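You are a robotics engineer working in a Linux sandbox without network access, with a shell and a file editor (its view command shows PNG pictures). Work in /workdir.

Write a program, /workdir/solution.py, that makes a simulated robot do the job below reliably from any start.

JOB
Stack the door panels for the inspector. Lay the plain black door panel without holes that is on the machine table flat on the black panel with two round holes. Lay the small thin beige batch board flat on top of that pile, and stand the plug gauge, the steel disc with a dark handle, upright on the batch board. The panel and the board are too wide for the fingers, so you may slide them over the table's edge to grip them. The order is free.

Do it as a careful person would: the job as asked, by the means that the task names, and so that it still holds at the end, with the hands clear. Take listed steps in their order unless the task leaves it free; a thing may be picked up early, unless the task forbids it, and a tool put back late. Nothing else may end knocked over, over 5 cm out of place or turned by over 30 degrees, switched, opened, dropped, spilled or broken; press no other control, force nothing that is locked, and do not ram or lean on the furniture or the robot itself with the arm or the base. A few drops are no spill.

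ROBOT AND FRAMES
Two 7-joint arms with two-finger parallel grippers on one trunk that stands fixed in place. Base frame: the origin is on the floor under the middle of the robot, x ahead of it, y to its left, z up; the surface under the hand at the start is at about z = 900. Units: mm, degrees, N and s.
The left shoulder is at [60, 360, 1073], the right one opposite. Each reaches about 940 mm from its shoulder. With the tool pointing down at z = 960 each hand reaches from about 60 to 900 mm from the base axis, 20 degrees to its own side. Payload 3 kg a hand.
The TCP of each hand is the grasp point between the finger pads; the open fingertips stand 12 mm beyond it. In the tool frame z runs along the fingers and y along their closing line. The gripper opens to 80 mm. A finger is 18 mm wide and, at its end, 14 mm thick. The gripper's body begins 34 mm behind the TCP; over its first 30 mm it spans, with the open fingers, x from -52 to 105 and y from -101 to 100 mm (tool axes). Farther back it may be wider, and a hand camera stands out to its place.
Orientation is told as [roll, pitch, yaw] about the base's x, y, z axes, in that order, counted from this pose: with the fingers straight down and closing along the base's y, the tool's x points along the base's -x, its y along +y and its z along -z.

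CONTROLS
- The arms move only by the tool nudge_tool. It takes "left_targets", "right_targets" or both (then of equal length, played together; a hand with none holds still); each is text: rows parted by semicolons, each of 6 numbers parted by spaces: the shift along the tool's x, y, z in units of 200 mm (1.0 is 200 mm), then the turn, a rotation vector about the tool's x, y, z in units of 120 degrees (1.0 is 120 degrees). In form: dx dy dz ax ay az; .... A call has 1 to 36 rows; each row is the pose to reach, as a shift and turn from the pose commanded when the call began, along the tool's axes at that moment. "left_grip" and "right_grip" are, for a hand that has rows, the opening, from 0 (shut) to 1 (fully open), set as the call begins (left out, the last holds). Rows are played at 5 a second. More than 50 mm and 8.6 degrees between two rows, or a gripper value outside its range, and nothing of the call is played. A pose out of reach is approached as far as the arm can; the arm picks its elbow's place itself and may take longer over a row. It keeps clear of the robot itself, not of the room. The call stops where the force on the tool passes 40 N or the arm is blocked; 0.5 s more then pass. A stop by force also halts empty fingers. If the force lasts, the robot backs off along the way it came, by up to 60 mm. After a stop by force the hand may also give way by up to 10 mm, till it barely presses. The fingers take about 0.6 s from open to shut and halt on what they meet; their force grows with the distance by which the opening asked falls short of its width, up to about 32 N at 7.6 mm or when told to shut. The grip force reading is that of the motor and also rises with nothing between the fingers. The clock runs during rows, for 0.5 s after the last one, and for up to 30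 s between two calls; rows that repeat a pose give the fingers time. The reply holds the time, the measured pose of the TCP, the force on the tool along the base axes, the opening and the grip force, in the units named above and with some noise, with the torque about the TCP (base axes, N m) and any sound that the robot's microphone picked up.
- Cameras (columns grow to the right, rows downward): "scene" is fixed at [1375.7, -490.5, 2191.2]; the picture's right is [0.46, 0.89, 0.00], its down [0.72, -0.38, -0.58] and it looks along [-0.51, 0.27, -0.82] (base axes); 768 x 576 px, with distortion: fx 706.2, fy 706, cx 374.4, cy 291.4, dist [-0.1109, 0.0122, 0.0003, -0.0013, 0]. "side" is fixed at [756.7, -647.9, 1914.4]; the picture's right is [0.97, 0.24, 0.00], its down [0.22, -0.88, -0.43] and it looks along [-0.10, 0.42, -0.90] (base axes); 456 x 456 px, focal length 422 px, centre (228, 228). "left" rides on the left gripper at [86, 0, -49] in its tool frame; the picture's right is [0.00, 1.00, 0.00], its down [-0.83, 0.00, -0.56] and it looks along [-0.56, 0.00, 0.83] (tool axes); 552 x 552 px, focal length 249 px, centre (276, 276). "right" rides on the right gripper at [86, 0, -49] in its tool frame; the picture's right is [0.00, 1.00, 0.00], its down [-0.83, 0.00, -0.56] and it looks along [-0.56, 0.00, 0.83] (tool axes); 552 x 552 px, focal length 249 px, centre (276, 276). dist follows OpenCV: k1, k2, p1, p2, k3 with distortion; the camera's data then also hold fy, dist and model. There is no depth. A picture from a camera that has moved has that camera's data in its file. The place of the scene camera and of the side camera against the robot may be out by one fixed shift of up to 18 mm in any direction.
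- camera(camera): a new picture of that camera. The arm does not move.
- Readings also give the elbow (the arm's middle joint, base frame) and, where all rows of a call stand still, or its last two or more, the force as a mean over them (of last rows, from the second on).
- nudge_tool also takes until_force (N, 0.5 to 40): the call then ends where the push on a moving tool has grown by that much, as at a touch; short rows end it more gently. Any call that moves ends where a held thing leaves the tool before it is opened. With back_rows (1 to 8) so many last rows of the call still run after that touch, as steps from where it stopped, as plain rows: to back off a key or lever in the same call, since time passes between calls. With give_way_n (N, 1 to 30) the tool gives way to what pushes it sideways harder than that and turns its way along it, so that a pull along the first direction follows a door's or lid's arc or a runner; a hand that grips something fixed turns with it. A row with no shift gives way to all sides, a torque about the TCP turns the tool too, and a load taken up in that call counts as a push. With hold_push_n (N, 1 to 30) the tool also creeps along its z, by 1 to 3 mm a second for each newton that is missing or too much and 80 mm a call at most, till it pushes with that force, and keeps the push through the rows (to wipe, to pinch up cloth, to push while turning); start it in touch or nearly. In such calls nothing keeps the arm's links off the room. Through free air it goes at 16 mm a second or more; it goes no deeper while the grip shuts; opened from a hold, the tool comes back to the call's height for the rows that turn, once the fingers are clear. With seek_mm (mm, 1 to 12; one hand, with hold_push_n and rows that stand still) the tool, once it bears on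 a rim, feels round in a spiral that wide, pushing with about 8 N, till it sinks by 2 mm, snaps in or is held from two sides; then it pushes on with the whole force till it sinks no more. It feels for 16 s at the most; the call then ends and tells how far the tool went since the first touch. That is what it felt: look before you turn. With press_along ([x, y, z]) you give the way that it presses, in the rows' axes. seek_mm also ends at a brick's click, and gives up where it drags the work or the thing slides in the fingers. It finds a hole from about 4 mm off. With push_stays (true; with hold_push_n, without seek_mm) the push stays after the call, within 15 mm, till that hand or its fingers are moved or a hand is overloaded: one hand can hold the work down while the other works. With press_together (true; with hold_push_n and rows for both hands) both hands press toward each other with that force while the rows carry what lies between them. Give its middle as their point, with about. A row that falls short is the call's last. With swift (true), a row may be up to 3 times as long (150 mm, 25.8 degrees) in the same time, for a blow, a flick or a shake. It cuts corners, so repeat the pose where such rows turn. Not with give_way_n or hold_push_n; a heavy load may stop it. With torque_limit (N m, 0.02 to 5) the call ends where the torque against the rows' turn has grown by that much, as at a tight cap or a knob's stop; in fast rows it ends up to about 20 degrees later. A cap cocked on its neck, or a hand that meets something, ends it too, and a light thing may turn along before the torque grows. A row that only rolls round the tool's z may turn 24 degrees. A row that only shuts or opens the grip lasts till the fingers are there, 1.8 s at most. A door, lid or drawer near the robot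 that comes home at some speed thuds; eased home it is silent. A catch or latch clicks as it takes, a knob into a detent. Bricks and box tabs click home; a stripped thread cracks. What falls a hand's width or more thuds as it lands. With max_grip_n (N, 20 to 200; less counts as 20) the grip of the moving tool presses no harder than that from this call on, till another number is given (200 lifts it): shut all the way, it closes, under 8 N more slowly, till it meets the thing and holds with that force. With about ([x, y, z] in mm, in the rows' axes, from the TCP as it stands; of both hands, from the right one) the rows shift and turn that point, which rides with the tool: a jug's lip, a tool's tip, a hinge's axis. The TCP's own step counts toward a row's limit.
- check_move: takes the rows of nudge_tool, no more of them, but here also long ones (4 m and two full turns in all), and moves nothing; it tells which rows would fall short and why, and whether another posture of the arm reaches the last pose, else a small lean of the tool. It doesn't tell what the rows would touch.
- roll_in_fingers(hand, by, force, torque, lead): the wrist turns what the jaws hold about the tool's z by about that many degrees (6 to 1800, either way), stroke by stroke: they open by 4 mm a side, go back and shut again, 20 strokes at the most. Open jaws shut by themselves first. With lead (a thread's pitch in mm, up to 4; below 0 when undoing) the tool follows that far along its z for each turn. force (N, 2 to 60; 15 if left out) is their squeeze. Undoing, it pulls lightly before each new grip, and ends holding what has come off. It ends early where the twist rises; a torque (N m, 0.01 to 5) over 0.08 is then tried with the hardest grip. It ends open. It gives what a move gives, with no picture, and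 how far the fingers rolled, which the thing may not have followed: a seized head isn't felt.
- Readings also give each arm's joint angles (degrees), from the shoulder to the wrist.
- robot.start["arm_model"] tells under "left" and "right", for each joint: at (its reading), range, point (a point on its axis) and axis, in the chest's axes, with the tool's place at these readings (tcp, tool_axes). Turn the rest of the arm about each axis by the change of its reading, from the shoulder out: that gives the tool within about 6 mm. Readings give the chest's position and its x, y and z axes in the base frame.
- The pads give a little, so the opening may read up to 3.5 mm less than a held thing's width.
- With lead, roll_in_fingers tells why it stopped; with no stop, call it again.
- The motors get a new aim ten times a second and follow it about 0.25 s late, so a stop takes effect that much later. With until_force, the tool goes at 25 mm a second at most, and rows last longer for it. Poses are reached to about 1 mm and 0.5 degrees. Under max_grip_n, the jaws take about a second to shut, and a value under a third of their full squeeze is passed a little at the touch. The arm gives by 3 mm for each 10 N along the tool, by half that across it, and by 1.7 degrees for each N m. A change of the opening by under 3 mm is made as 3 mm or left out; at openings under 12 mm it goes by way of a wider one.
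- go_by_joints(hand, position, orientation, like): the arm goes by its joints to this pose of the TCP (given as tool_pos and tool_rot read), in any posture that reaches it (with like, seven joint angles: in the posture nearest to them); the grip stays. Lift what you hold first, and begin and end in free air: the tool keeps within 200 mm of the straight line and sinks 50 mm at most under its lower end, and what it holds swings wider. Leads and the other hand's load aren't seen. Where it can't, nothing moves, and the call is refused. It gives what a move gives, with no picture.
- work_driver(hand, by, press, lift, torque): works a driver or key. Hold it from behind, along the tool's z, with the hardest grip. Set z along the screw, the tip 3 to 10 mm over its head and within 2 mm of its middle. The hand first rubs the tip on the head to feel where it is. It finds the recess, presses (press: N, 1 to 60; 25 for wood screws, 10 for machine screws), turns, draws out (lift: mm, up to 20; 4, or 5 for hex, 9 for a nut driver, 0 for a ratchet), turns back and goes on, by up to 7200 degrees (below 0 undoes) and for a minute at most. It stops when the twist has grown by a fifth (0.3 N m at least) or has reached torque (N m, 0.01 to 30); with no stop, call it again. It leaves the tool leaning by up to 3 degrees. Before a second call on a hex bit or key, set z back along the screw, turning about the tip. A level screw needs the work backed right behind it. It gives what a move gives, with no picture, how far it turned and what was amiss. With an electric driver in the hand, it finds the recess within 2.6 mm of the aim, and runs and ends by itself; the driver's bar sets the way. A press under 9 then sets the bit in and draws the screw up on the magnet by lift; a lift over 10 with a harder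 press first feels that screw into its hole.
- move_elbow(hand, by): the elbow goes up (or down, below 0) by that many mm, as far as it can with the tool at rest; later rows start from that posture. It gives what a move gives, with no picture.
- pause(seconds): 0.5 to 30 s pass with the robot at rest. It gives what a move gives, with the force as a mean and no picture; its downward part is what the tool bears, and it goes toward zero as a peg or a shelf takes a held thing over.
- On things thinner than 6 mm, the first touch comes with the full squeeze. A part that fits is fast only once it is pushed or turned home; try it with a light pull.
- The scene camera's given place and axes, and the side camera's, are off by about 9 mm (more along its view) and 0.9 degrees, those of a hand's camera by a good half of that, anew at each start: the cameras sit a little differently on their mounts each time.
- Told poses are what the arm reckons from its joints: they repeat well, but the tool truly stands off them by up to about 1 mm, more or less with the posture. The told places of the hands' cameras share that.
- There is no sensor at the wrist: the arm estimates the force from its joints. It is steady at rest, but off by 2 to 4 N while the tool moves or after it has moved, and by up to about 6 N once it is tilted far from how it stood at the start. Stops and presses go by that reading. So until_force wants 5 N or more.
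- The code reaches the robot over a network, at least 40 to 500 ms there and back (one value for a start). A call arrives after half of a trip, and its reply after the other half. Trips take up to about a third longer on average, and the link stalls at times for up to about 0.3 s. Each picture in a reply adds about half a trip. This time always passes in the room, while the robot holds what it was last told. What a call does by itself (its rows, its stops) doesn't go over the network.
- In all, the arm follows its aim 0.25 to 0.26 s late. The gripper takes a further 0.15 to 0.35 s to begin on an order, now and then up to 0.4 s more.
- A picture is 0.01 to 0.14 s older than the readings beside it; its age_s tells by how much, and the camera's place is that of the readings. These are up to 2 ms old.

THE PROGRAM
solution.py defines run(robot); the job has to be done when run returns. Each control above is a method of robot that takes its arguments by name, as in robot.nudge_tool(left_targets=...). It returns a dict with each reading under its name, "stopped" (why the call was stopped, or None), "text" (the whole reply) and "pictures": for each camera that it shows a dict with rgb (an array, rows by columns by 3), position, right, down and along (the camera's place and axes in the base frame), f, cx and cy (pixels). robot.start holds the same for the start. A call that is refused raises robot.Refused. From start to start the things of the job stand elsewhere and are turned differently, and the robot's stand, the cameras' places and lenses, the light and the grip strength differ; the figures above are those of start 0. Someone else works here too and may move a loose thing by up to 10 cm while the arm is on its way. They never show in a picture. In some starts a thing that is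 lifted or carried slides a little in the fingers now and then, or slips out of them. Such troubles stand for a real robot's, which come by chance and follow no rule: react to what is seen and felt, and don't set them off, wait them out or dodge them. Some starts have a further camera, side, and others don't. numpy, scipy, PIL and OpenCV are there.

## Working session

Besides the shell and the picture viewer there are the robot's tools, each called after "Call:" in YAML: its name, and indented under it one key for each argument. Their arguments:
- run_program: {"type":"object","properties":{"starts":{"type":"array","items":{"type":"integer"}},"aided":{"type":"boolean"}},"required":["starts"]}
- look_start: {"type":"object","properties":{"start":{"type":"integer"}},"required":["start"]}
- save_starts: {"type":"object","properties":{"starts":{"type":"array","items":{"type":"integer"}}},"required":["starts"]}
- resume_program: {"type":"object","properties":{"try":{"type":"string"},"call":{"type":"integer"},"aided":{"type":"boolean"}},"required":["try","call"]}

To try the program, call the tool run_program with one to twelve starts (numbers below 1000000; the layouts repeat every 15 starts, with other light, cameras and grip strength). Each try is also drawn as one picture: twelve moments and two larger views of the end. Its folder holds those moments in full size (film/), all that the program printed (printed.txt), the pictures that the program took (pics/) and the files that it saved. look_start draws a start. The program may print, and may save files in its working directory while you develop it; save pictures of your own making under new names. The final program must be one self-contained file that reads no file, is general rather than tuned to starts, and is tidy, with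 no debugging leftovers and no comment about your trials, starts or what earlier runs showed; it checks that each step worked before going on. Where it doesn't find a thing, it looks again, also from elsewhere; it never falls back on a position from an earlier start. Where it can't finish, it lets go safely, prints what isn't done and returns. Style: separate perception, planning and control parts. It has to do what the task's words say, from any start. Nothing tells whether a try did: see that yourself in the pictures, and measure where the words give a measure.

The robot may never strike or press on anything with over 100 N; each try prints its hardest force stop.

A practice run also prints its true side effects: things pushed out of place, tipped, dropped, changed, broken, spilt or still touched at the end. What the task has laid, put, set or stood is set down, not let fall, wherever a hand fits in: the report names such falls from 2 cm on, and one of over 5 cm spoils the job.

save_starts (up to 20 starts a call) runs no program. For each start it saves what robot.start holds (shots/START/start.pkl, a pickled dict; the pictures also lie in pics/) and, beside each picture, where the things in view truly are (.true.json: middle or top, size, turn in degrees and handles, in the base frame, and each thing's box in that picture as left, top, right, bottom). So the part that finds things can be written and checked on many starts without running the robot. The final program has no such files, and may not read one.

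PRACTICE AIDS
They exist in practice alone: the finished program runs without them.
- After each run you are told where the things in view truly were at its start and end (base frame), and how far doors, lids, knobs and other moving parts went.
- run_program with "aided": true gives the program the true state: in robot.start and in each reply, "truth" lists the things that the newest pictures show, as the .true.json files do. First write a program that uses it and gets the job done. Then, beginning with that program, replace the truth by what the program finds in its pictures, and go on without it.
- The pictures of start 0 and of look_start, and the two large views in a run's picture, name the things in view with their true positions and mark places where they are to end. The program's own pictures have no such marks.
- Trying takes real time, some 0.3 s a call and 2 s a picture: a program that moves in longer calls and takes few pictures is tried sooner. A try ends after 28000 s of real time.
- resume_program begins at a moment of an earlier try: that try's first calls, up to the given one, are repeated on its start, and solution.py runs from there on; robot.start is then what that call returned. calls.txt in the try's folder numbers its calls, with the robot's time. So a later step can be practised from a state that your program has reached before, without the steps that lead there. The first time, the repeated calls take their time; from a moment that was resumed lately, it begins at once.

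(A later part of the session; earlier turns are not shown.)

```bash
cd /workdir; ls -la parts dev; wc -l parts/*
```

```text
dev:
total 116
drwxr-xr-x 3 agent agent  4096 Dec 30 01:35 .
drwxr-xr-x 9 agent agent  4096 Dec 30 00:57 ..
drwxr-xr-x 2 agent agent  4096 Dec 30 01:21 __pycache__
-rw-r--r-- 1 agent agent  1390 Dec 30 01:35 dbg_carry.py
-rw-r--r-- 1 agent agent  1121 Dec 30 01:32 dbg_grid.py
-rw-r--r-- 1 agent agent  1673 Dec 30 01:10 feas.py
-rw-r--r-- 1 agent agent  1680 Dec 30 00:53 frames.py
-rw-r--r-- 1 agent agent   834 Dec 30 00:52 kin0.py
-rw-r--r-- 1 agent agent  1117 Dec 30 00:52 null1.py
-rw-r--r-- 1 agent agent  1302 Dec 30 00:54 overlay.py
-rw-r--r-- 1 agent agent  2209 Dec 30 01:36 plantest.py
-rw-r--r-- 1 agent agent   382 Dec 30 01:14 sheets.py
-rw-r--r-- 1 agent agent 60978 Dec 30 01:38 sol.py
-rw-r--r-- 1 agent agent   577 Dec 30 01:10 truth.py
-rw-r--r-- 1 agent agent  2746 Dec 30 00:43 xp.py

parts:
total 84
drwxr-xr-x 2 agent agent  4096 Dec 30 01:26 .
drwxr-xr-x 9 agent agent  4096 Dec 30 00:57 ..
-rw-r--r-- 1 agent agent   328 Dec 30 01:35 00_head.py
-rw-r--r-- 1 agent agent  5368 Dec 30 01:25 10_geometry.py
-rw-r--r-- 1 agent agent  9924 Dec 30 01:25 20_robot_model.py
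-rw-r--r-- 1 agent agent  2919 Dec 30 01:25 30_workplace.py
-rw-r--r-- 1 agent agent  9217 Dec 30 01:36 50_space.py
-rw-r--r-- 1 agent agent 11689 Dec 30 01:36 52_motion.py
-rw-r--r-- 1 agent agent 21523 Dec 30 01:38 54_skills.py
   11 parts/00_head.py
  161 parts/10_geometry.py
  175 parts/20_robot_model.py
   69 parts/30_workplace.py
  183 parts/50_space.py
  234 parts/52_motion.py
  424 parts/54_skills.py
 1257 total
```

```bash
cd /workdir; cat parts/00_head.py parts/10_geometry.py parts/20_robot_model.py parts/30_workplace.py
```

```text
"""Stack two door panels, a batch board and a plug gauge on a boring machine's table."""

import itertools
import math
from dataclasses import dataclass, field, replace
from functools import cached_property

import cv2
import numpy as np
from scipy import ndimage, optimize, spatial
from scipy.spatial.transform import Rotation
# ======================================================================================
# Geometry
# ======================================================================================

UP = np.array([0.0, 0.0, 1.0])
TOOL_DOWN = np.diag([-1.0, 1.0, -1.0])


def unit(v):
    v = np.asarray(v, float)
    return v / np.linalg.norm(v, axis=-1, keepdims=True)


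def wrap(angle, period=360.0):
    """The angle brought into -period/2 .. period/2."""
    return (angle + period / 2) % period - period / 2


def heading_vector(heading):
    return np.array([math.cos(math.radians(heading)), math.sin(math.radians(heading)), 0.0])


def heading_of(v):
    return math.degrees(math.atan2(v[1], v[0]))


def dot(a, b):
    return (a * b).sum(-1)


def cross_matrix(v):
    return np.array([[0, -v[2], v[1]], [v[2], 0, -v[0]], [-v[1], v[0], 0]])


def turn_about(axis, degrees):
    """The rotation about a unit axis by one angle, or one for each of many."""
    cross, angle = cross_matrix(axis), np.radians(degrees)[..., None, None]
    return np.eye(3) + np.sin(angle) * cross + (1 - np.cos(angle)) * (cross @ cross)


def frame(position=(0, 0, 0), axes=None):
    """A pose as a 4 x 4 matrix."""
    pose = np.eye(4)
    pose[:3, 3] = position
    if axes is not None:
        pose[:3, :3] = axes
    return pose


def frames(positions, axes):
    poses = np.tile(np.eye(4), (len(positions), 1, 1))
    poses[:, :3, 3], poses[:, :3, :3] = positions, axes
    return poses


def flat_frame(x, y, z, yaw):
    return frame((x, y, z), turn_about(UP, yaw))


def inverse(pose):
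    return frame(-pose[:3, :3].T @ pose[:3, 3], pose[:3, :3].T)


def apply(pose, points):
    return np.asarray(points, float) @ pose[:3, :3].T + pose[:3, 3]


def shifted(pose, by):
    """The pose moved by a vector of the base frame."""
    return frame(pose[:3, 3] + by, pose[:3, :3])


def backed_off(pose, distance):
    """The tool pose drawn back along the fingers."""
    return shifted(pose, -distance * pose[:3, 2])


def pose_gap(a, b):
    """Distance in mm and angle in degrees between two poses."""
    cosine = (np.trace(a[:3, :3].T @ b[:3, :3]) - 1) / 2
    return np.linalg.norm(a[:3, 3] - b[:3, 3]), math.degrees(math.acos(min(1.0, max(-1.0, cosine))))


def interpolate(start, poses, step=40.0, turn=7.0):
    """Straight ways from start through the poses, cut into short steps (start left out)."""
    steps = []
    for end in poses:
        distance, angle = pose_gap(start, end)
        count = max(1, math.ceil(max(distance / step, angle / turn) - 1e-6))
        shares = np.arange(1, count + 1)[:, None] / count
        twist = Rotation.from_matrix(start[:3, :3].T @ end[:3, :3]).as_rotvec()
        steps.append(frames(start[:3, 3] + shares * (end[:3, 3] - start[:3, 3]),
                            start[:3, :3] @ Rotation.from_rotvec(shares * twist).as_matrix()))
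        start = end
    return np.concatenate(steps)


def subdivide(corners, steps):
    """Straight ways through rows of numbers, cut so that no number changes by more than its step."""
    corners = np.asarray(corners, float)
    parts = [corners[:1]]
    for start, end in itertools.pairwise(corners):
        count = max(1, math.ceil(np.max(np.abs(end - start) / steps)))
        parts.append(np.linspace(start, end, count + 1)[1:])
    return np.concatenate(parts)


def tool_axes(heading, pitch, roll):
    """Axes of a tool that points along a heading, pitched below the level.

    With roll 0 the fingers close level and the hand camera is on the underside; with roll
    90 or -90 one finger is above the other.
    """
    ahead = heading_vector(heading)
    z = ahead * math.cos(math.radians(pitch)) - UP * math.sin(math.radians(pitch))
    y = turn_about(z, roll) @ heading_vector(heading + 90)
    return np.column_stack([cross_matrix(y) @ z, y, z])


@dataclass(frozen=True)
class Block:
    """A box given by the pose of its middle and its size."""
    pose: np.ndarray
    size: tuple

    @staticmethod
    def spanning(pose, x, y, z):
        """The box that spans these ranges along the axes of a pose."""
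        low, high = np.array([x, y, z], float).T
        return Block(pose @ frame((low + high) / 2), tuple(high - low))

    @property
    def middle(self):
        return self.pose[:3, 3]

    @property
    def yaw(self):
        return heading_of(self.pose[:3, 0])

    @property
    def top(self):
        return self.middle[2] + self.size[2] / 2

    def outline(self, grow=0.0):
        """The corners of the top face, counter-clockwise."""
        x, y, z = np.array(self.size) / 2 + [grow, grow, 0]
        return apply(self.pose, [(x, y, z), (-x, y, z), (-x, -y, z), (x, -y, z)])

    def covers(self, point, margin=0.0):
        """Whether a point lies over or under the box, at least margin inside its outline."""
        local = apply(inverse(self.pose), point)
        return np.all(np.abs(local[..., :2]) <= np.array(self.size[:2]) / 2 - margin, axis=-1)

    def gap_to(self, other):
        """A lower bound of the level distance between two flat boxes (below 0: they overlap)."""
        gaps = []
        for a, b in ((self, other), (other, self)):
            corners = apply(inverse(a.pose), b.outline())[:, :2]
            half = np.array(a.size[:2]) / 2
            gaps += [*(corners.min(0) - half), *(-half - corners.max(0))]
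        return max(gaps)
# ======================================================================================
# Model of the robot: kinematics and shape
# ======================================================================================

HANDS = ("left", "right")
FINGERTIP = 12.0            # the fingertips stand this far beyond the TCP
PALM = 34.0                 # the gripper's body begins this far behind the TCP
FULL_OPENING = 80.0
HAND_CAMERA = frame((86, 0, -49), np.array([[0, 1, 0], [-0.829, 0, -0.559], [-0.559, 0, 0.829]]).T)

# Balls that fill the right arm (the left is its mirror image): link, place from the shoulder
# with all joints at zero, radius.
ARM_BALLS = np.array([
    (1, 0, -70, 0, 60), (1, 0, -30, -50, 60), (1, 0, 0, -120, 60),
    (2, 0, 70, 0, 60), (2, 0, 0, 0, 62), (2, 0, 30, 60, 60), (2, 0, 0, 125, 60), (2, 0, 0, 180, 58),
    (3, 0, 0, 225, 60), (3, 35, 25, 270, 58), (3, 82, 58, 316, 55), (3, 82, 10, 316, 55),
    (4, 82, -58, 316, 55), (4, 40, -25, 365, 58), (4, 0, 0, 412, 58),
    (5, 0, 0, 470, 58), (5, 0, 35, 515, 52), (5, 0, 70, 560, 42), (5, 0, 85, 605, 40),
    (5, 0, 90, 650, 42), (5, 0, 75, 700, 54),
    (6, 0, 0, 700, 54), (6, -45, 0, 700, 52), (6, -88, 0, 660, 50), (6, -88, 0, 710, 50),
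    (7, -88, 0, 760, 48), (7, -88, 0, 790, 46)], float)

# Balls that fill the gripper's body and its camera: place in the tool frame, radius.
HAND_BALLS = np.array(
    [(x, y, -46, 13) for x in (-10, 10) for y in (-89, -60, -30, 0, 30, 60, 89)]
    + [(0, y, -75, 30) for y in (-73, -37, 0, 37, 73)]
    + [(0, -62, -118, 28), (0, 62, -118, 28), (-32, 0, -68, 28), (50, 0, -72, 24), (86, 0, -56, 30)], float)

# Balls that fill one finger: x, distance from the pad's face, z in the tool frame, radius.
FINGER_BALLS = np.array([(-3, 7, 5, 7.5), (3, 7, 5, 7.5), (0, 9, -8, 10), (0, 15, -24, 12)], float)

# The stand that carries the arms, and its mast: ranges of x, y and z in the base frame.
STAND = [((-230, 155), (-495, 495), (680, 742)),
         ((-235, -155), (-40, 40), (740, 1500)), ((-280, -60), (-130, 130), (1470, 1750)),
         ((-95, 135), (270, 450), (740, 830)), ((-95, 135), (-450, -270), (740, 830)),
         ((-10, 130), (290, 430), (830, 900)), ((-10, 130), (-430, -290), (830, 900))]


def turned(axis, angles, vectors):
    """Vectors turned about one axis, each by its own angle in radians."""
    along = dot(vectors, axis)[..., None] * axis
    return (along + np.cos(angles)[..., None] * (vectors - along)
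            + np.sin(angles)[..., None] * (vectors @ cross_matrix(axis).T))


def angle_about(axis, start, end):
    """The turn about an axis that takes one vector to the other."""
    return np.arctan2(dot(start @ cross_matrix(axis).T, end),
                      dot(start, end) - dot(start, axis) * dot(end, axis))


def angles_for(axis, vector, direction, wanted):
    """The two turns of a vector that give it the wanted part along a direction (NaN if none)."""
    fixed = dot(vector, axis) * dot(direction, axis)
    cosine, sine = dot(vector, direction) - fixed, dot(vector @ cross_matrix(axis).T, direction)
    with np.errstate(invalid="ignore", divide="ignore"):
        spread = np.arccos((wanted - fixed) / np.hypot(cosine, sine))
    return np.arctan2(sine, cosine) + np.array([spread, -spread])


class ArmModel:
    """Kinematics of one arm; every method works on many postures at once."""

    def __init__(self, description, chest):
        self.low, self.high = np.array(description["range"], float).T
        points = apply(chest, description["point"])
        axes = unit(np.array(description["axis"]) @ chest[:3, :3].T)
        tool = chest @ frame(description["tcp"],
                             Rotation.from_matrix(np.array(description["tool_axes"]).T).as_matrix())
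        self._set_joints(points, axes, tool)
        links = self.links(-np.array([description["at"]], float))[0]
        self._set_joints(np.array([apply(link, p) for link, p in zip(links, points)]),
                         np.array([link[:3, :3] @ a for link, a in zip(links, axes)]), links[6] @ tool)
        self.shoulder, self.elbow, self.wrist = self.points[[1, 3, 5]]
        self.ball_links = ARM_BALLS[:, 0].astype(int) - 1
        mirror = (1, -np.sign(self.shoulder[1]), 1)
        self.ball_places = np.column_stack([ARM_BALLS[:, 1:4] * mirror + self.shoulder,
                                            np.ones(len(ARM_BALLS))])

    def _set_joints(self, points, axes, tool):
        self.points, self.axes, self.tool_at_zero = points, axes, tool
        self._twists = np.zeros((7, 4, 4))
        for twist, point, axis in zip(self._twists, points, axes):
            twist[:3, :3] = cross_matrix(axis)
            twist[:3, 3] = -np.cross(axis, point)
        self._twists_squared = self._twists @ self._twists

    def links(self, postures):
        """How each link has moved from where it is with all joints at zero."""
        angles = np.radians(postures)[..., None, None]
        links = np.eye(4) + np.sin(angles) * self._twists + (1 - np.cos(angles)) * self._twists_squared
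        for joint in range(1, 7):
            links[:, joint] = links[:, joint - 1] @ links[:, joint]
        return links

    def tools(self, postures):
        return self.links(postures)[:, 6] @ self.tool_at_zero

    def tool(self, posture):
        return self.tools(np.array([posture], float))[0]

    def balls(self, postures):
        """The middles of the arm's balls and the tool's pose."""
        links = self.links(postures)
        middles = np.einsum("nbij,bj->nbi", links[:, self.ball_links, :3], self.ball_places)
        return middles, links[:, 6] @ self.tool_at_zero

    def limit_margin(self, postures):
        return np.minimum(postures - self.low, self.high - postures).min(-1)

    def solve(self, goals, spacing=8.0, margin=6.0):
        """All postures that reach the goal poses, with the last joint stepped through its range.

        Gives the number of the goal that each posture reaches, and the postures.
        """
        axis = self.axes
        lasts = np.radians(np.arange(self.low[6] + margin, self.high[6] - margin, spacing))[:, None, None]
        undone = np.eye(4) - np.sin(lasts) * self._twists[6] + (1 - np.cos(lasts)) * self._twists_squared[6]
        link = ((goals @ inverse(self.tool_at_zero))[:, None] @ undone).reshape(-1, 4, 4)
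        source = np.arange(len(link))
        joints = np.zeros((len(link), 7))
        joints[:, 6] = np.tile(lasts.ravel(), len(goals))

        def branch(joint, angles):
            """Keeps those of the two angles of each posture that the joint can take."""
            angles = self._into_range(joint, angles)
            side, kept = np.nonzero(np.abs(np.degrees(angles) - (self.low[joint] + self.high[joint]) / 2)
                                    < (self.high[joint] - self.low[joint]) / 2 - margin)
            branched = joints[kept]
            branched[:, joint] = angles[side, kept]
            return source[kept], branched, kept

        upper, fore = self.shoulder - self.elbow, self.wrist - self.elbow
        reach = link[:, :3, :3] @ self.wrist + link[:, :3, 3] - self.shoulder
        source, joints, _ = branch(3, angles_for(axis[3], fore, upper,
                                                 (upper @ upper + fore @ fore - dot(reach, reach)) / 2))
        from_hand = -np.einsum("nij,ni->nj", link[source, :3, :3], reach[source])
        from_forearm = turned(axis[3], -joints[:, 3], upper) - fore
        source, joints, kept = branch(5, angles_for(axis[5], from_hand, axis[4], from_forearm @ axis[4]))
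        joints[:, 4] = angle_about(axis[4], turned(axis[5], joints[:, 5], from_hand[kept]), from_forearm[kept])
        ball = np.array([axis[2], axis[1]])[:, None]
        for joint in (3, 4, 5):
            ball = turned(axis[joint], -joints[:, joint], ball)
        along, across = np.einsum("nij,knj->kni", link[source, :3, :3], ball)
        source, joints, kept = branch(1, angles_for(axis[1], axis[2], axis[0], along @ axis[0]))
        joints[:, 0] = angle_about(axis[0], turned(axis[1], joints[:, 1], axis[2]), along[kept])
        joints[:, 2] = angle_about(axis[2], axis[1], turned(axis[1], -joints[:, 1],
                                                            turned(axis[0], -joints[:, 0], across[kept])))
        postures = np.degrees(self._into_range(slice(None), joints))
        inside = self.limit_margin(postures) >= margin - 1e-6
        return source[inside] // len(lasts), postures[inside]

    def _into_range(self, joint, angles):
        middle = np.radians(self.low[joint] + self.high[joint]) / 2
        return middle + wrap(angles - middle, 2 * math.pi)

    def track(self, postures, goals):
        """The postures after a short step to the goal poses, and whether the arm keeps up.

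        Like the arm's controller, this moves the joints as little as it can.
        """
        before = postures
        for _ in range(3):
            links = self.links(postures)
            tools = links[:, 6] @ self.tool_at_zero
            axes = np.einsum("njab,jb->nja", links[:, :, :3, :3], self.axes)
            points = np.einsum("njab,jb->nja", links[:, :, :3, :3], self.points) + links[:, :, :3, 3]
            jacobian = np.concatenate([np.cross(axes, tools[:, None, :3, 3] - points) / 1000, axes], axis=2)
            turn = goals[..., :3, :3] @ tools[:, :3, :3].transpose(0, 2, 1)
            error = np.concatenate([(goals[..., :3, 3] - tools[:, :3, 3]) / 1000,
                                    (turn[:, [2, 0, 1], [1, 2, 0]] - turn[:, [1, 2, 0], [2, 0, 1]]) / 2], axis=1)
            square = jacobian.transpose(0, 2, 1) @ jacobian + 1e-4 * np.eye(6)
            motion = (jacobian @ np.linalg.solve(square, error[..., None]))[..., 0]
            postures = postures + np.clip(np.degrees(motion), -40, 40)
        return postures, (np.linalg.norm(error, axis=1) < 2e-3) & (np.abs(postures - before).max(1) < 22)
# ======================================================================================
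# Model of the workplace and the things
# ======================================================================================

PANEL_SIZE = (360.0, 225.0, 18.0)
PANEL_RECESS = 2.4          # the field inside a panel's frame lies this much lower
BOARD_SIZE = (140.0, 90.0, 6.0)
GAUGE_SIZE = (35.0, 35.0, 77.0)

# The machine frame has its origin on the table's front edge, in front of the nearer boring
# head; x points into the table, y along the edge and z up from the table top.
# Parts: ranges of x, y and z, and a radius by which the part is rounded out.
MACHINE_PARTS = {
    "table": ((-4, 1100), (-2100, 655), (-900, 0), 1),
    "cupboard handles": ((-45, 0), (-1000, 0), (-900, -260), 10),
    "fence": ((343, 373), (-113, 252), (0, 22), 6),
    "offcuts": ((150, 400), (297, 640), (0, 22), 4),
    "hinge tray": ((258, 560), (-1290, -1083), (0, 70), 10),
    "near bit": ((144, 144), (0, 0), (207, 260), 30),
    "far bit": ((144, 144), (244, 244), (207, 260), 30),
    "near head": ((144, 144), (0, 0), (252, 1000), 57),
    "far head": ((144, 144), (244, 244), (252, 1000), 57),
    "depth stops": ((80, 150), (-25, 270), (385, 1000), 12),
    "head carriers": ((180, 340), (-95, 340), (430, 1000), 15),
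    "carrier arms": ((340, 1100), (-70, 315), (310, 1000), 15),
    "control box": ((556, 700), (-885, -355), (132, 345), 8),
    "controls": ((534, 560), (-870, -390), (163, 300), 10),
    "stop button": ((515, 560), (-860, -797), (160, 222), 10),
    "air valve": ((515, 700), (-1220, -890), (130, 300), 12),
    "gantry": ((650, 1100), (-2100, 655), (0, 330), 10),
    "trolley": ((-1000, -130), (425, 1500), (-900, -172), 20),
    "trolley load": ((-620, -235), (745, 1500), (-180, 400), 20),
}


@dataclass(frozen=True)
class Layout:
    """Where the machine and the four things of the job are; None for what is not known."""
    machine: np.ndarray = None
    bored: Block = None
    plain: Block = None
    board: Block = None
    gauge: Block = None
    doubt: float = 0.0          # by how much all of this may be off

    def without(self, *names):
        return replace(self, **dict.fromkeys(names))

    def things(self):
        named = {name: getattr(self, name) for name in ("bored", "plain", "board", "gauge")}
        return {name: thing for name, thing in named.items() if thing is not None}

    @property
    def table_height(self):
        return self.machine[2, 3]

    @property
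    def inward(self):
        """The heading that leads from the table's edge straight into the table."""
        return heading_of(self.machine[:3, 0])

    def depth_of(self, points):
        """How far points lie inside the table's front edge."""
        return apply(inverse(self.machine), points)[..., 0]

    def part(self, name):
        return Block.spanning(self.machine, *MACHINE_PARTS[name][:3])
```

```bash
cd /workdir; cat parts/50_space.py parts/52_motion.py
```

```text
# ======================================================================================
# Planning: free space
# ======================================================================================

def ball_grid(size, spacing):
    """Balls that stand for a flat thing or a post of this size: place and radius."""
    radius = min(size) / 2
    lines = [np.linspace(radius - s / 2, s / 2 - radius, math.ceil((s - 2 * radius) / spacing) + 1)
             for s in size]
    return np.array([(*place, radius) for place in itertools.product(*lines)])


def moved_balls(pose, balls):
    return np.column_stack([apply(pose, balls[:, :3]), balls[:, 3]])


def ball_middles(poses, balls):
    """The middles of balls that ride on a frame, for many poses of it."""
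    return balls[:, :3] @ poses[:, :3, :3].transpose(0, 2, 1) + poses[:, None, :3, 3]


def ball_gaps(middles, radii, other_middles, other_radii):
    """The least gap between two sets of balls, for many postures."""
    middles, other_middles = middles.astype(np.float32), other_middles.astype(np.float32)
    squares = (dot(middles, middles)[..., :, None] + dot(other_middles, other_middles)[..., None, :]
               - 2 * middles @ np.swapaxes(other_middles, -1, -2))
    return (np.sqrt(np.maximum(squares, 0)) - (radii[:, None] + other_radii).astype(np.float32)).min((1, 2))


def hand_balls(opening=FULL_OPENING):
    finger = FINGER_BALLS + (0, opening / 2, 0, 0)
    return np.concatenate([HAND_BALLS, finger, finger * (1, -1, 1, 1)])


def robot_balls(model, posture):
    """Balls that fill an arm and its hand where they are."""
    middles, tools = model.balls(np.array([posture], float))
    return np.concatenate([np.column_stack([middles[0], ARM_BALLS[:, 4]]), moved_balls(tools[0], hand_balls()[::3])])


class Obstacles:
    """Rounded boxes, and how far balls are from them."""

    def __init__(self, blocks_and_radii):
        blocks, radii = zip(*blocks_and_radii)
        inverses = np.array([inverse(block.pose) for block in blocks], np.float32)
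        self.turns = inverses[:, :3, :3].transpose(1, 0, 2).reshape(-1, 3)
        self.shifts = inverses[:, :3, 3].T.reshape(-1, 1)
        self.halves = (np.array([block.size for block in blocks], np.float32) / 2).T.reshape(-1, 1)
        self.radii = np.array(radii, np.float32)[:, None]

    @staticmethod
    def of(layout, leave_out=()):
        parts = {name: (layout.part(name), part[3]) for name, part in MACHINE_PARTS.items()}
        parts |= {name: (thing, 8 if name == "gauge" else 1) for name, thing in layout.things().items()}
        return Obstacles([(block, radius + layout.doubt) for name, (block, radius) in parts.items()
                          if name not in leave_out])

    def distance(self, points):
        beyond = self.turns @ points.reshape(-1, 3).T.astype(np.float32)
        beyond += self.shifts
        np.abs(beyond, out=beyond)
        beyond -= self.halves
        np.maximum(beyond, 0, out=beyond)
        beyond *= beyond
        gaps = np.sqrt(beyond.reshape(3, len(self.radii), -1).sum(0)) - self.radii
        return gaps.min(0).reshape(points.shape[:-1])

    def clearance(self, middles, radii):
        """The least gap between the boxes and each set of balls (sets x balls x 3)."""
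        return np.concatenate([(self.distance(middles[first:first + 64]) - radii).min(1)
                               for first in range(0, len(middles), 64)])

    def clearance_of(self, balls, poses):
        """The least gap between the boxes and balls that ride on a frame, for each pose of it."""
        return self.clearance(ball_middles(poses, balls), balls[:, 3])


@dataclass(frozen=True)
class Load:
    """A held thing and the rules for carrying it."""
    balls: np.ndarray           # in the tool frame
    level_axis: int             # this axis of the tool stays level
    upward: np.ndarray          # this direction of the tool frame stays near the vertical,
    most_lean: float            # within so many degrees


class Space:
    """The room that one arm moves in: tells how much clearance its poses and postures have."""

    ARM_MARGIN = 10.0           # kept between the arm and the room
    OTHER_ARM_MARGIN = 40.0
    JOINT_MARGIN = 6.0          # degrees kept from the joints' ends
    BASE = ARM_BALLS[:, 0] <= 2
    UPPER = ARM_BALLS[:, 0] <= 4
    WRIST = ARM_BALLS[:, 3] >= 560
    STAND = Obstacles([(Block.spanning(np.eye(4), *ranges), 10) for ranges in STAND])

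    def __init__(self, hand, model, layout, other_arm, load=None):
        """other_arm are the balls that fill the other arm."""
        self.hand, self.model, self.layout, self.load = hand, model, layout, load
        self.other_arm = other_arm
        self.room = Obstacles.of(layout)
        self.riders = np.concatenate([hand_balls()[::2]] + ([] if load is None else [load.balls[::2]]))

    def without(self, *names):
        return Space(self.hand, self.model, self.layout.without(*names), self.other_arm, self.load)

    def holding(self, load):
        return Space(self.hand, self.model, self.layout, self.other_arm, load)

    def hand_clearance(self, tools, opening=FULL_OPENING):
        return self.room.clearance_of(hand_balls(opening), tools)

    def arm_clearance(self, postures):
        """The clearance of the arm from the room, and of arm, hand and load from the robot."""
        arm, tools = self.model.balls(postures)
        radii = ARM_BALLS[:, 4]
        riders = ball_middles(tools, self.riders)
        outer = np.concatenate([arm[:, ~self.BASE], riders], axis=1)
        outer_radii = np.concatenate([radii[~self.BASE], self.riders[:, 3]])
        other = self.other_arm
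        return np.min([
            self.room.clearance(arm[:, ~self.BASE], radii[~self.BASE] + self.ARM_MARGIN),
            self.STAND.clearance(outer, outer_radii),
            ball_gaps(arm[:, self.BASE], radii[self.BASE], arm[:, self.WRIST], radii[self.WRIST]) - 10,
            ball_gaps(arm[:, self.UPPER], radii[self.UPPER], riders, self.riders[:, 3]) - 15,
            ball_gaps(outer, outer_radii, other[:, :3], other[:, 3]) - self.OTHER_ARM_MARGIN,
            (self.model.limit_margin(postures) - self.JOINT_MARGIN) * 4], axis=0)

    def load_clearance(self, tools):
        """How well the load keeps off the room, and stays upright and low over the table."""
        middles = tools[:, :3, :3] @ self.load.balls[:, :3].mean(0) + tools[:, :3, 3]
        lean = np.degrees(np.arccos(np.clip(tools[:, 2, :3] @ self.load.upward, -1, 1)))
        return np.min([self.room.clearance_of(self.load.balls, tools), (self.load.most_lean - lean) * 3,
                       10 + self.layout.depth_of(middles) / 5,
                       10 + (self.layout.table_height + 330 - middles[:, 2]) / 10], axis=0)

    def tool_clearance(self, tools):
        free = self.hand_clearance(tools)
        return free if self.load is None else np.minimum(free, self.load_clearance(tools))

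    def clearance(self, postures):
        return np.minimum(self.arm_clearance(postures), self.tool_clearance(self.model.tools(postures)))

    def levelled(self, postures):
        """The nearest postures in which the load is level."""
        for _ in range(0 if self.load is None else 3):
            links = self.model.links(postures)
            level = links[:, 6, :3, :3] @ self.model.tool_at_zero[:3, self.load.level_axis]
            axes = np.einsum("njab,jb->nja", links[:, :, :3, :3], self.model.axes)
            slopes = axes[..., 0] * level[:, None, 1] - axes[..., 1] * level[:, None, 0]
            motion = slopes / JOINT_LEVERS
            postures = postures - np.degrees(motion * (level[:, 2] / (dot(motion, slopes) + 1e-4))[:, None])
        return postures

    def postures_for(self, tools, least=0.0, spacing=8.0):
        """The free postures that reach these tool poses: number of the pose, posture, clearance."""
        source, postures = self.model.solve(np.asarray(tools), spacing)
        if not len(source):
            return source, postures, np.zeros(0)
        clearance = self.arm_clearance(postures)
        free = clearance >= least
        return source[free], postures[free], clearance[free]

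    def follow(self, postures, steps):
        """Where the arm's controller takes postures along steps of tool poses (one row for each).

        Gives the postures and the least clearance so far at every step; a run is given up, with a
        clearance of minus infinity, after it has met something or fallen behind.
        """
        path = np.zeros(steps.shape[:2] + (7,))
        clearance = np.full(steps.shape[:2], -np.inf)
        running, least = np.arange(len(postures)), np.full(len(postures), np.inf)
        for index in range(steps.shape[1]):
            if not len(running):
                break
            postures, keeps_up = self.model.track(postures, steps[running, index])
            least = np.where(keeps_up, np.minimum(least, self.arm_clearance(postures)), -np.inf)
            path[running, index], clearance[running, index] = postures, least
            going = least > -self.ARM_MARGIN
            running, postures, least = running[going], postures[going], least[going]
        return path, clearance
# ======================================================================================
# Planning: motions of one arm
# ======================================================================================

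JOINT_LEVERS = np.array([9.0, 9.0, 6.0, 7.0, 3.5, 4.0, 2.0])    # mm that the arm moves for a degree
AMPLE = 25.0                # a clearance of this many mm is all that is asked for


def joint_distance(a, b):
    return np.abs(a - b) @ JOINT_LEVERS


@dataclass
class Course:
    """Named legs of tool poses that a hand goes through one after the other."""
    legs: dict
    cost: float = 0.0
    opening: float = FULL_OPENING
    place: np.ndarray = None    # where the thing lies that the course picks up

    @cached_property
    def steps(self):
        poses = [pose for leg in self.legs.values() for pose in leg]
        return np.concatenate([poses[:1], interpolate(poses[0], poses[1:])]) if poses[1:] else np.array(poses)


@dataclass
class Fit:
    """A course, and postures in which an arm can go through it."""
    hand: str
    course: Course
    postures: np.ndarray
    clearance: float

    @property
    def cost(self):
        return self.course.cost + 2 * max(0.0, AMPLE - self.clearance)


def padded(runs):
    """Runs of poses as one array; the shorter ones stand still at their ends."""
    longest = max(len(run) for run in runs)
    return np.array([run[np.minimum(np.arange(longest), len(run) - 1)] for run in runs])


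def starting_postures(space, tools, most):
    """For each tool pose up to so many free postures that differ well: numbers and postures."""
    source, postures, clearance = space.postures_for(tools, least=2.0, spacing=6.0)
    chosen = []
    for number in np.unique(source):
        own = np.flatnonzero(source == number)
        worth = np.minimum(clearance[own], 2 * AMPLE) + AMPLE
        apart = np.full(len(own), 1e4)
        for _ in range(min(most, len(own))):
            best = np.argmax(apart * worth)
            chosen.append(own[best])
            apart = np.minimum(apart, joint_distance(postures[own], postures[own[best]]))
    return source[chosen], postures[chosen]


def fit_courses(space, courses, most=8):
    """All found ways in which the arm can go through one of the courses, the best first."""
    if not courses:
        return []
    reached, _, _ = space.postures_for([course.steps[-1] for course in courses])
    courses = [courses[number] for number in np.unique(reached)]
    if not courses:
        return []
    source, postures = starting_postures(space, [course.steps[0] for course in courses], most)
    paths, clearance = space.follow(postures, padded([course.steps for course in courses])[source])
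    fits = [Fit(space.hand, courses[number], path[:len(courses[number].steps)], least)
            for number, path, least in zip(source, paths, clearance[:, -1]) if least >= 0]
    return sorted(fits, key=lambda fit: fit.cost)


def course_clearance(space, posture, steps):
    """The least clearance of the arm when it goes through the steps from this posture."""
    return space.follow(np.array([posture]), steps[None])[1][0, -1]


class Router:
    """Finds a way from one of the starts to one of the goals by growing a tree from either side.

    Its lines are straight between postures, bent only to keep a load level.
    """

    STEP = 40.0

    def __init__(self, space, starts, goals, wanted, random):
        self.space, self.wanted, self.random = space, wanted, random
        self.starts, self.goals = np.array(starts), np.array(goals)
        self.ends = np.concatenate([self.starts, self.goals])
        self.at_ends = space.clearance(self.ends)

    def find(self, rounds):
        """The postures of a way in short steps and the numbers of its start and goal, or None."""
        trees = [[[start] for start in self.starts], [[goal] for goal in self.goals]]
        side, grown, aims = 0, trees[0], [np.zeros((0, 7))] * 2
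        for round_ in range(2 * rounds):
            ways = self._join(grown, trees[1 - side])
            if ways:
                way = min(ways, key=self._length)
                way = self._shorten(way if side == 0 else way[::-1])
                return (way, int(joint_distance(self.starts, way[0]).argmin()),
                        int(joint_distance(self.goals, way[-1]).argmin()))
            if round_ % 10 == 0:
                more = self._free_postures()
                aims = [np.concatenate([own, more]) for own in aims]
            side = round_ % 2
            if not len(aims[side]):
                break
            grown, aims[side] = self._grow(trees[side], trees[1 - side], aims[side])
        return None

    @staticmethod
    def _length(way):
        return np.linalg.norm(np.diff(way, axis=0) * JOINT_LEVERS, axis=1).sum()

    def _spare(self, postures):
        """The clearance beyond what is needed; near the way's ends less will do."""
        needed = (self.at_ends - 2 + 0.03 * joint_distance(postures[:, None], self.ends)).min(1)
        return self.space.clearance(postures) - np.minimum(needed, self.wanted)

    def _lines(self, starts, ends):
        """The free beginning of each line, as postures, and whether that is all of it."""
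        counts = np.ceil(joint_distance(starts, ends) / self.STEP).astype(int) + 1
        postures = self.space.levelled(np.concatenate(
            [np.linspace(start, end, count + 1) for start, end, count in zip(starts, ends, counts)]))
        free = self._spare(postures) >= 0
        free[1:] &= joint_distance(postures[1:], postures[:-1]) < 2.5 * self.STEP
        firsts = np.cumsum(counts + 1)[:-1]
        return [(line[1:], True) if ok[1:].all() else (line[1:1 + np.argmin(ok[1:])], False)
                for line, ok in zip(np.split(postures, firsts), np.split(free, firsts))]

    def _creep(self, stems, aims, steps=14, tries=8):
        """Lengthens branches toward their aims by small steps that feel round what is in the way."""
        branches, going = [list(stem) for stem in stems], np.arange(len(stems))
        for _ in range(steps):
            tips = np.array([branches[number][-1] for number in going])
            left = (aims[going] - tips) * JOINT_LEVERS
            moves = unit(unit(left + 1e-6)[:, None] + self.random.normal(0, 0.5, (len(going), tries, 7)))
            trials = self.space.levelled((tips[:, None] + 0.7 * self.STEP * moves / JOINT_LEVERS).reshape(-1, 7))
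            spare, trials = self._spare(trials).reshape(-1, tries), trials.reshape(-1, tries, 7)
            gain = (np.linalg.norm(left, axis=1)[:, None]
                    - np.linalg.norm((aims[going, None] - trials) * JOINT_LEVERS, axis=2))
            worth = np.where(spare >= 0, gain + 1.5 * np.minimum(spare, 12), -np.inf)
            for number, trial, value in zip(going, trials, worth):
                if value.max() > 0:
                    branches[number].append(trial[value.argmax()])
            going = going[worth.max(1) > 0]
            if not len(going):
                break
        return branches

    @staticmethod
    def _nearest(tree, postures):
        tips = spatial.cKDTree([branch[-1] * JOINT_LEVERS for branch in tree])
        distances, numbers = tips.query(postures * JOINT_LEVERS, p=1)
        return [tree[number] for number in numbers], distances

    def _join(self, branches, other_tree):
        """Reaches from the other tree toward the branches; gives the ways that this completes."""
        stems, distances = self._nearest(other_tree, np.array([branch[-1] for branch in branches]))
        branches, stems = zip(*[(branches[number], stems[number]) for number in np.argsort(distances)[:4]])
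        aims = np.array([branch[-1] for branch in branches])
        for _ in range(2):
            lines = self._lines(np.array([stem[-1] for stem in stems]), aims)
            stems = [stem + list(line) for stem, (line, _) in zip(stems, lines)]
            ways = [np.array(branch[:-1] + stem[::-1]) for branch, stem, (_, whole) in zip(branches, stems, lines)
                    if whole]
            if ways:
                return ways
            stems = self._creep(stems, aims)
        other_tree += stems
        return []

    def _free_postures(self, count=1200):
        """Free postures whose tools are scattered around the straight ways between the ends."""
        space, random = self.space, self.random
        first, last = (random.choice(space.model.tools(ends), count) for ends in (self.starts, self.goals))
        places = first[:, :3, 3] + random.random((count, 1)) * (last - first)[:, :3, 3]
        places += random.normal((0, 0, 50), (80, 80, 70), (count, 3))
        axes = np.where(random.random((count, 1, 1)) < 0.5, first, last)[:, :3, :3]
        tilt_axis = np.eye(3)[1 if space.load is None else space.load.level_axis]
        tools = frames(places, turn_about(UP, random.normal(0, 50, count)) @ axes
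                       @ turn_about(tilt_axis, random.normal(0, 30, count)))
        tools = tools[space.tool_clearance(tools) > self.wanted + 4]
        source, postures, _ = space.postures_for(tools, self.wanted + 4, spacing=15.0)
        return postures[random.random(len(source)) < 5 / np.bincount(source)[source]]

    def _grow(self, tree, other_tree, aims, count=10):
        """Adds branches toward some of the aims, those near both trees first; gives the rest too."""
        stems, distances = self._nearest(tree, aims)
        order = distances * self.random.uniform(0.7, 1.5, len(aims)) + 0.6 * self._nearest(other_tree, aims)[1]
        chosen = np.argsort(order + 1e4 * (distances < 4 * self.STEP))[:count]
        grown = self._creep([stems[number] for number in chosen], aims[chosen], steps=22)
        tree += grown
        return grown, np.delete(aims, chosen, axis=0)

    def _shorten(self, way):
        for round_ in range(16):
            firsts = self.random.integers(0, len(way), 6)
            pairs = np.column_stack([firsts, np.minimum(firsts + self.random.integers(4, 40, 6), len(way) - 1)])
            if round_ < 3:
                pairs[0, 0], pairs[1, 1] = 0, len(way) - 1
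            lines = self._lines(*way[pairs.T])
            free_from, parts = 0, []
            for (first, last), (line, whole) in sorted(zip(pairs, lines), key=lambda cut: tuple(cut[0])):
                if whole and free_from <= first < last:
                    parts += [way[free_from:first + 1], line[:-1]]
                    free_from = last
            way = np.concatenate(parts + [way[free_from:]])
        return way


def plan_approach(space, start, fits, random):
    """A way to the beginning of one of the fits, by their cost and nearness: way and fit, or None."""
    fits = sorted(fits, key=lambda fit: fit.cost + joint_distance(start, fit.postures[0]) / 60)
    for count, wanted, rounds in ((2, AMPLE, 4), (8, AMPLE, 15), (30, AMPLE / 2, 40), (30, 4, 60)):
        goals = [fit.postures[0] for fit in fits[:count]]
        found = goals and Router(space, [start], goals, wanted, random).find(rounds)
        if found:
            return found[0], fits[found[2]]
    return None


def rest_fits(space):
    """Postures in which an idle arm is folded up beside the robot."""
    postures = np.array([(turn, lean, 0, bend, 0, 180 - bend - lean, 0)
                         for turn in range(-150, -30, 10) for lean, bend in ((-30, 130), (-45, 140), (-20, 110))],
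                        float)
    fits = [Fit(space.hand, Course({"rest": [space.model.tool(posture)]}, abs(posture[0] + 100) + max(0, 80 - gap)),
                posture[None], gap) for posture, gap in zip(postures, space.clearance(postures)) if gap >= AMPLE]
    return sorted(fits, key=lambda fit: fit.cost)
```

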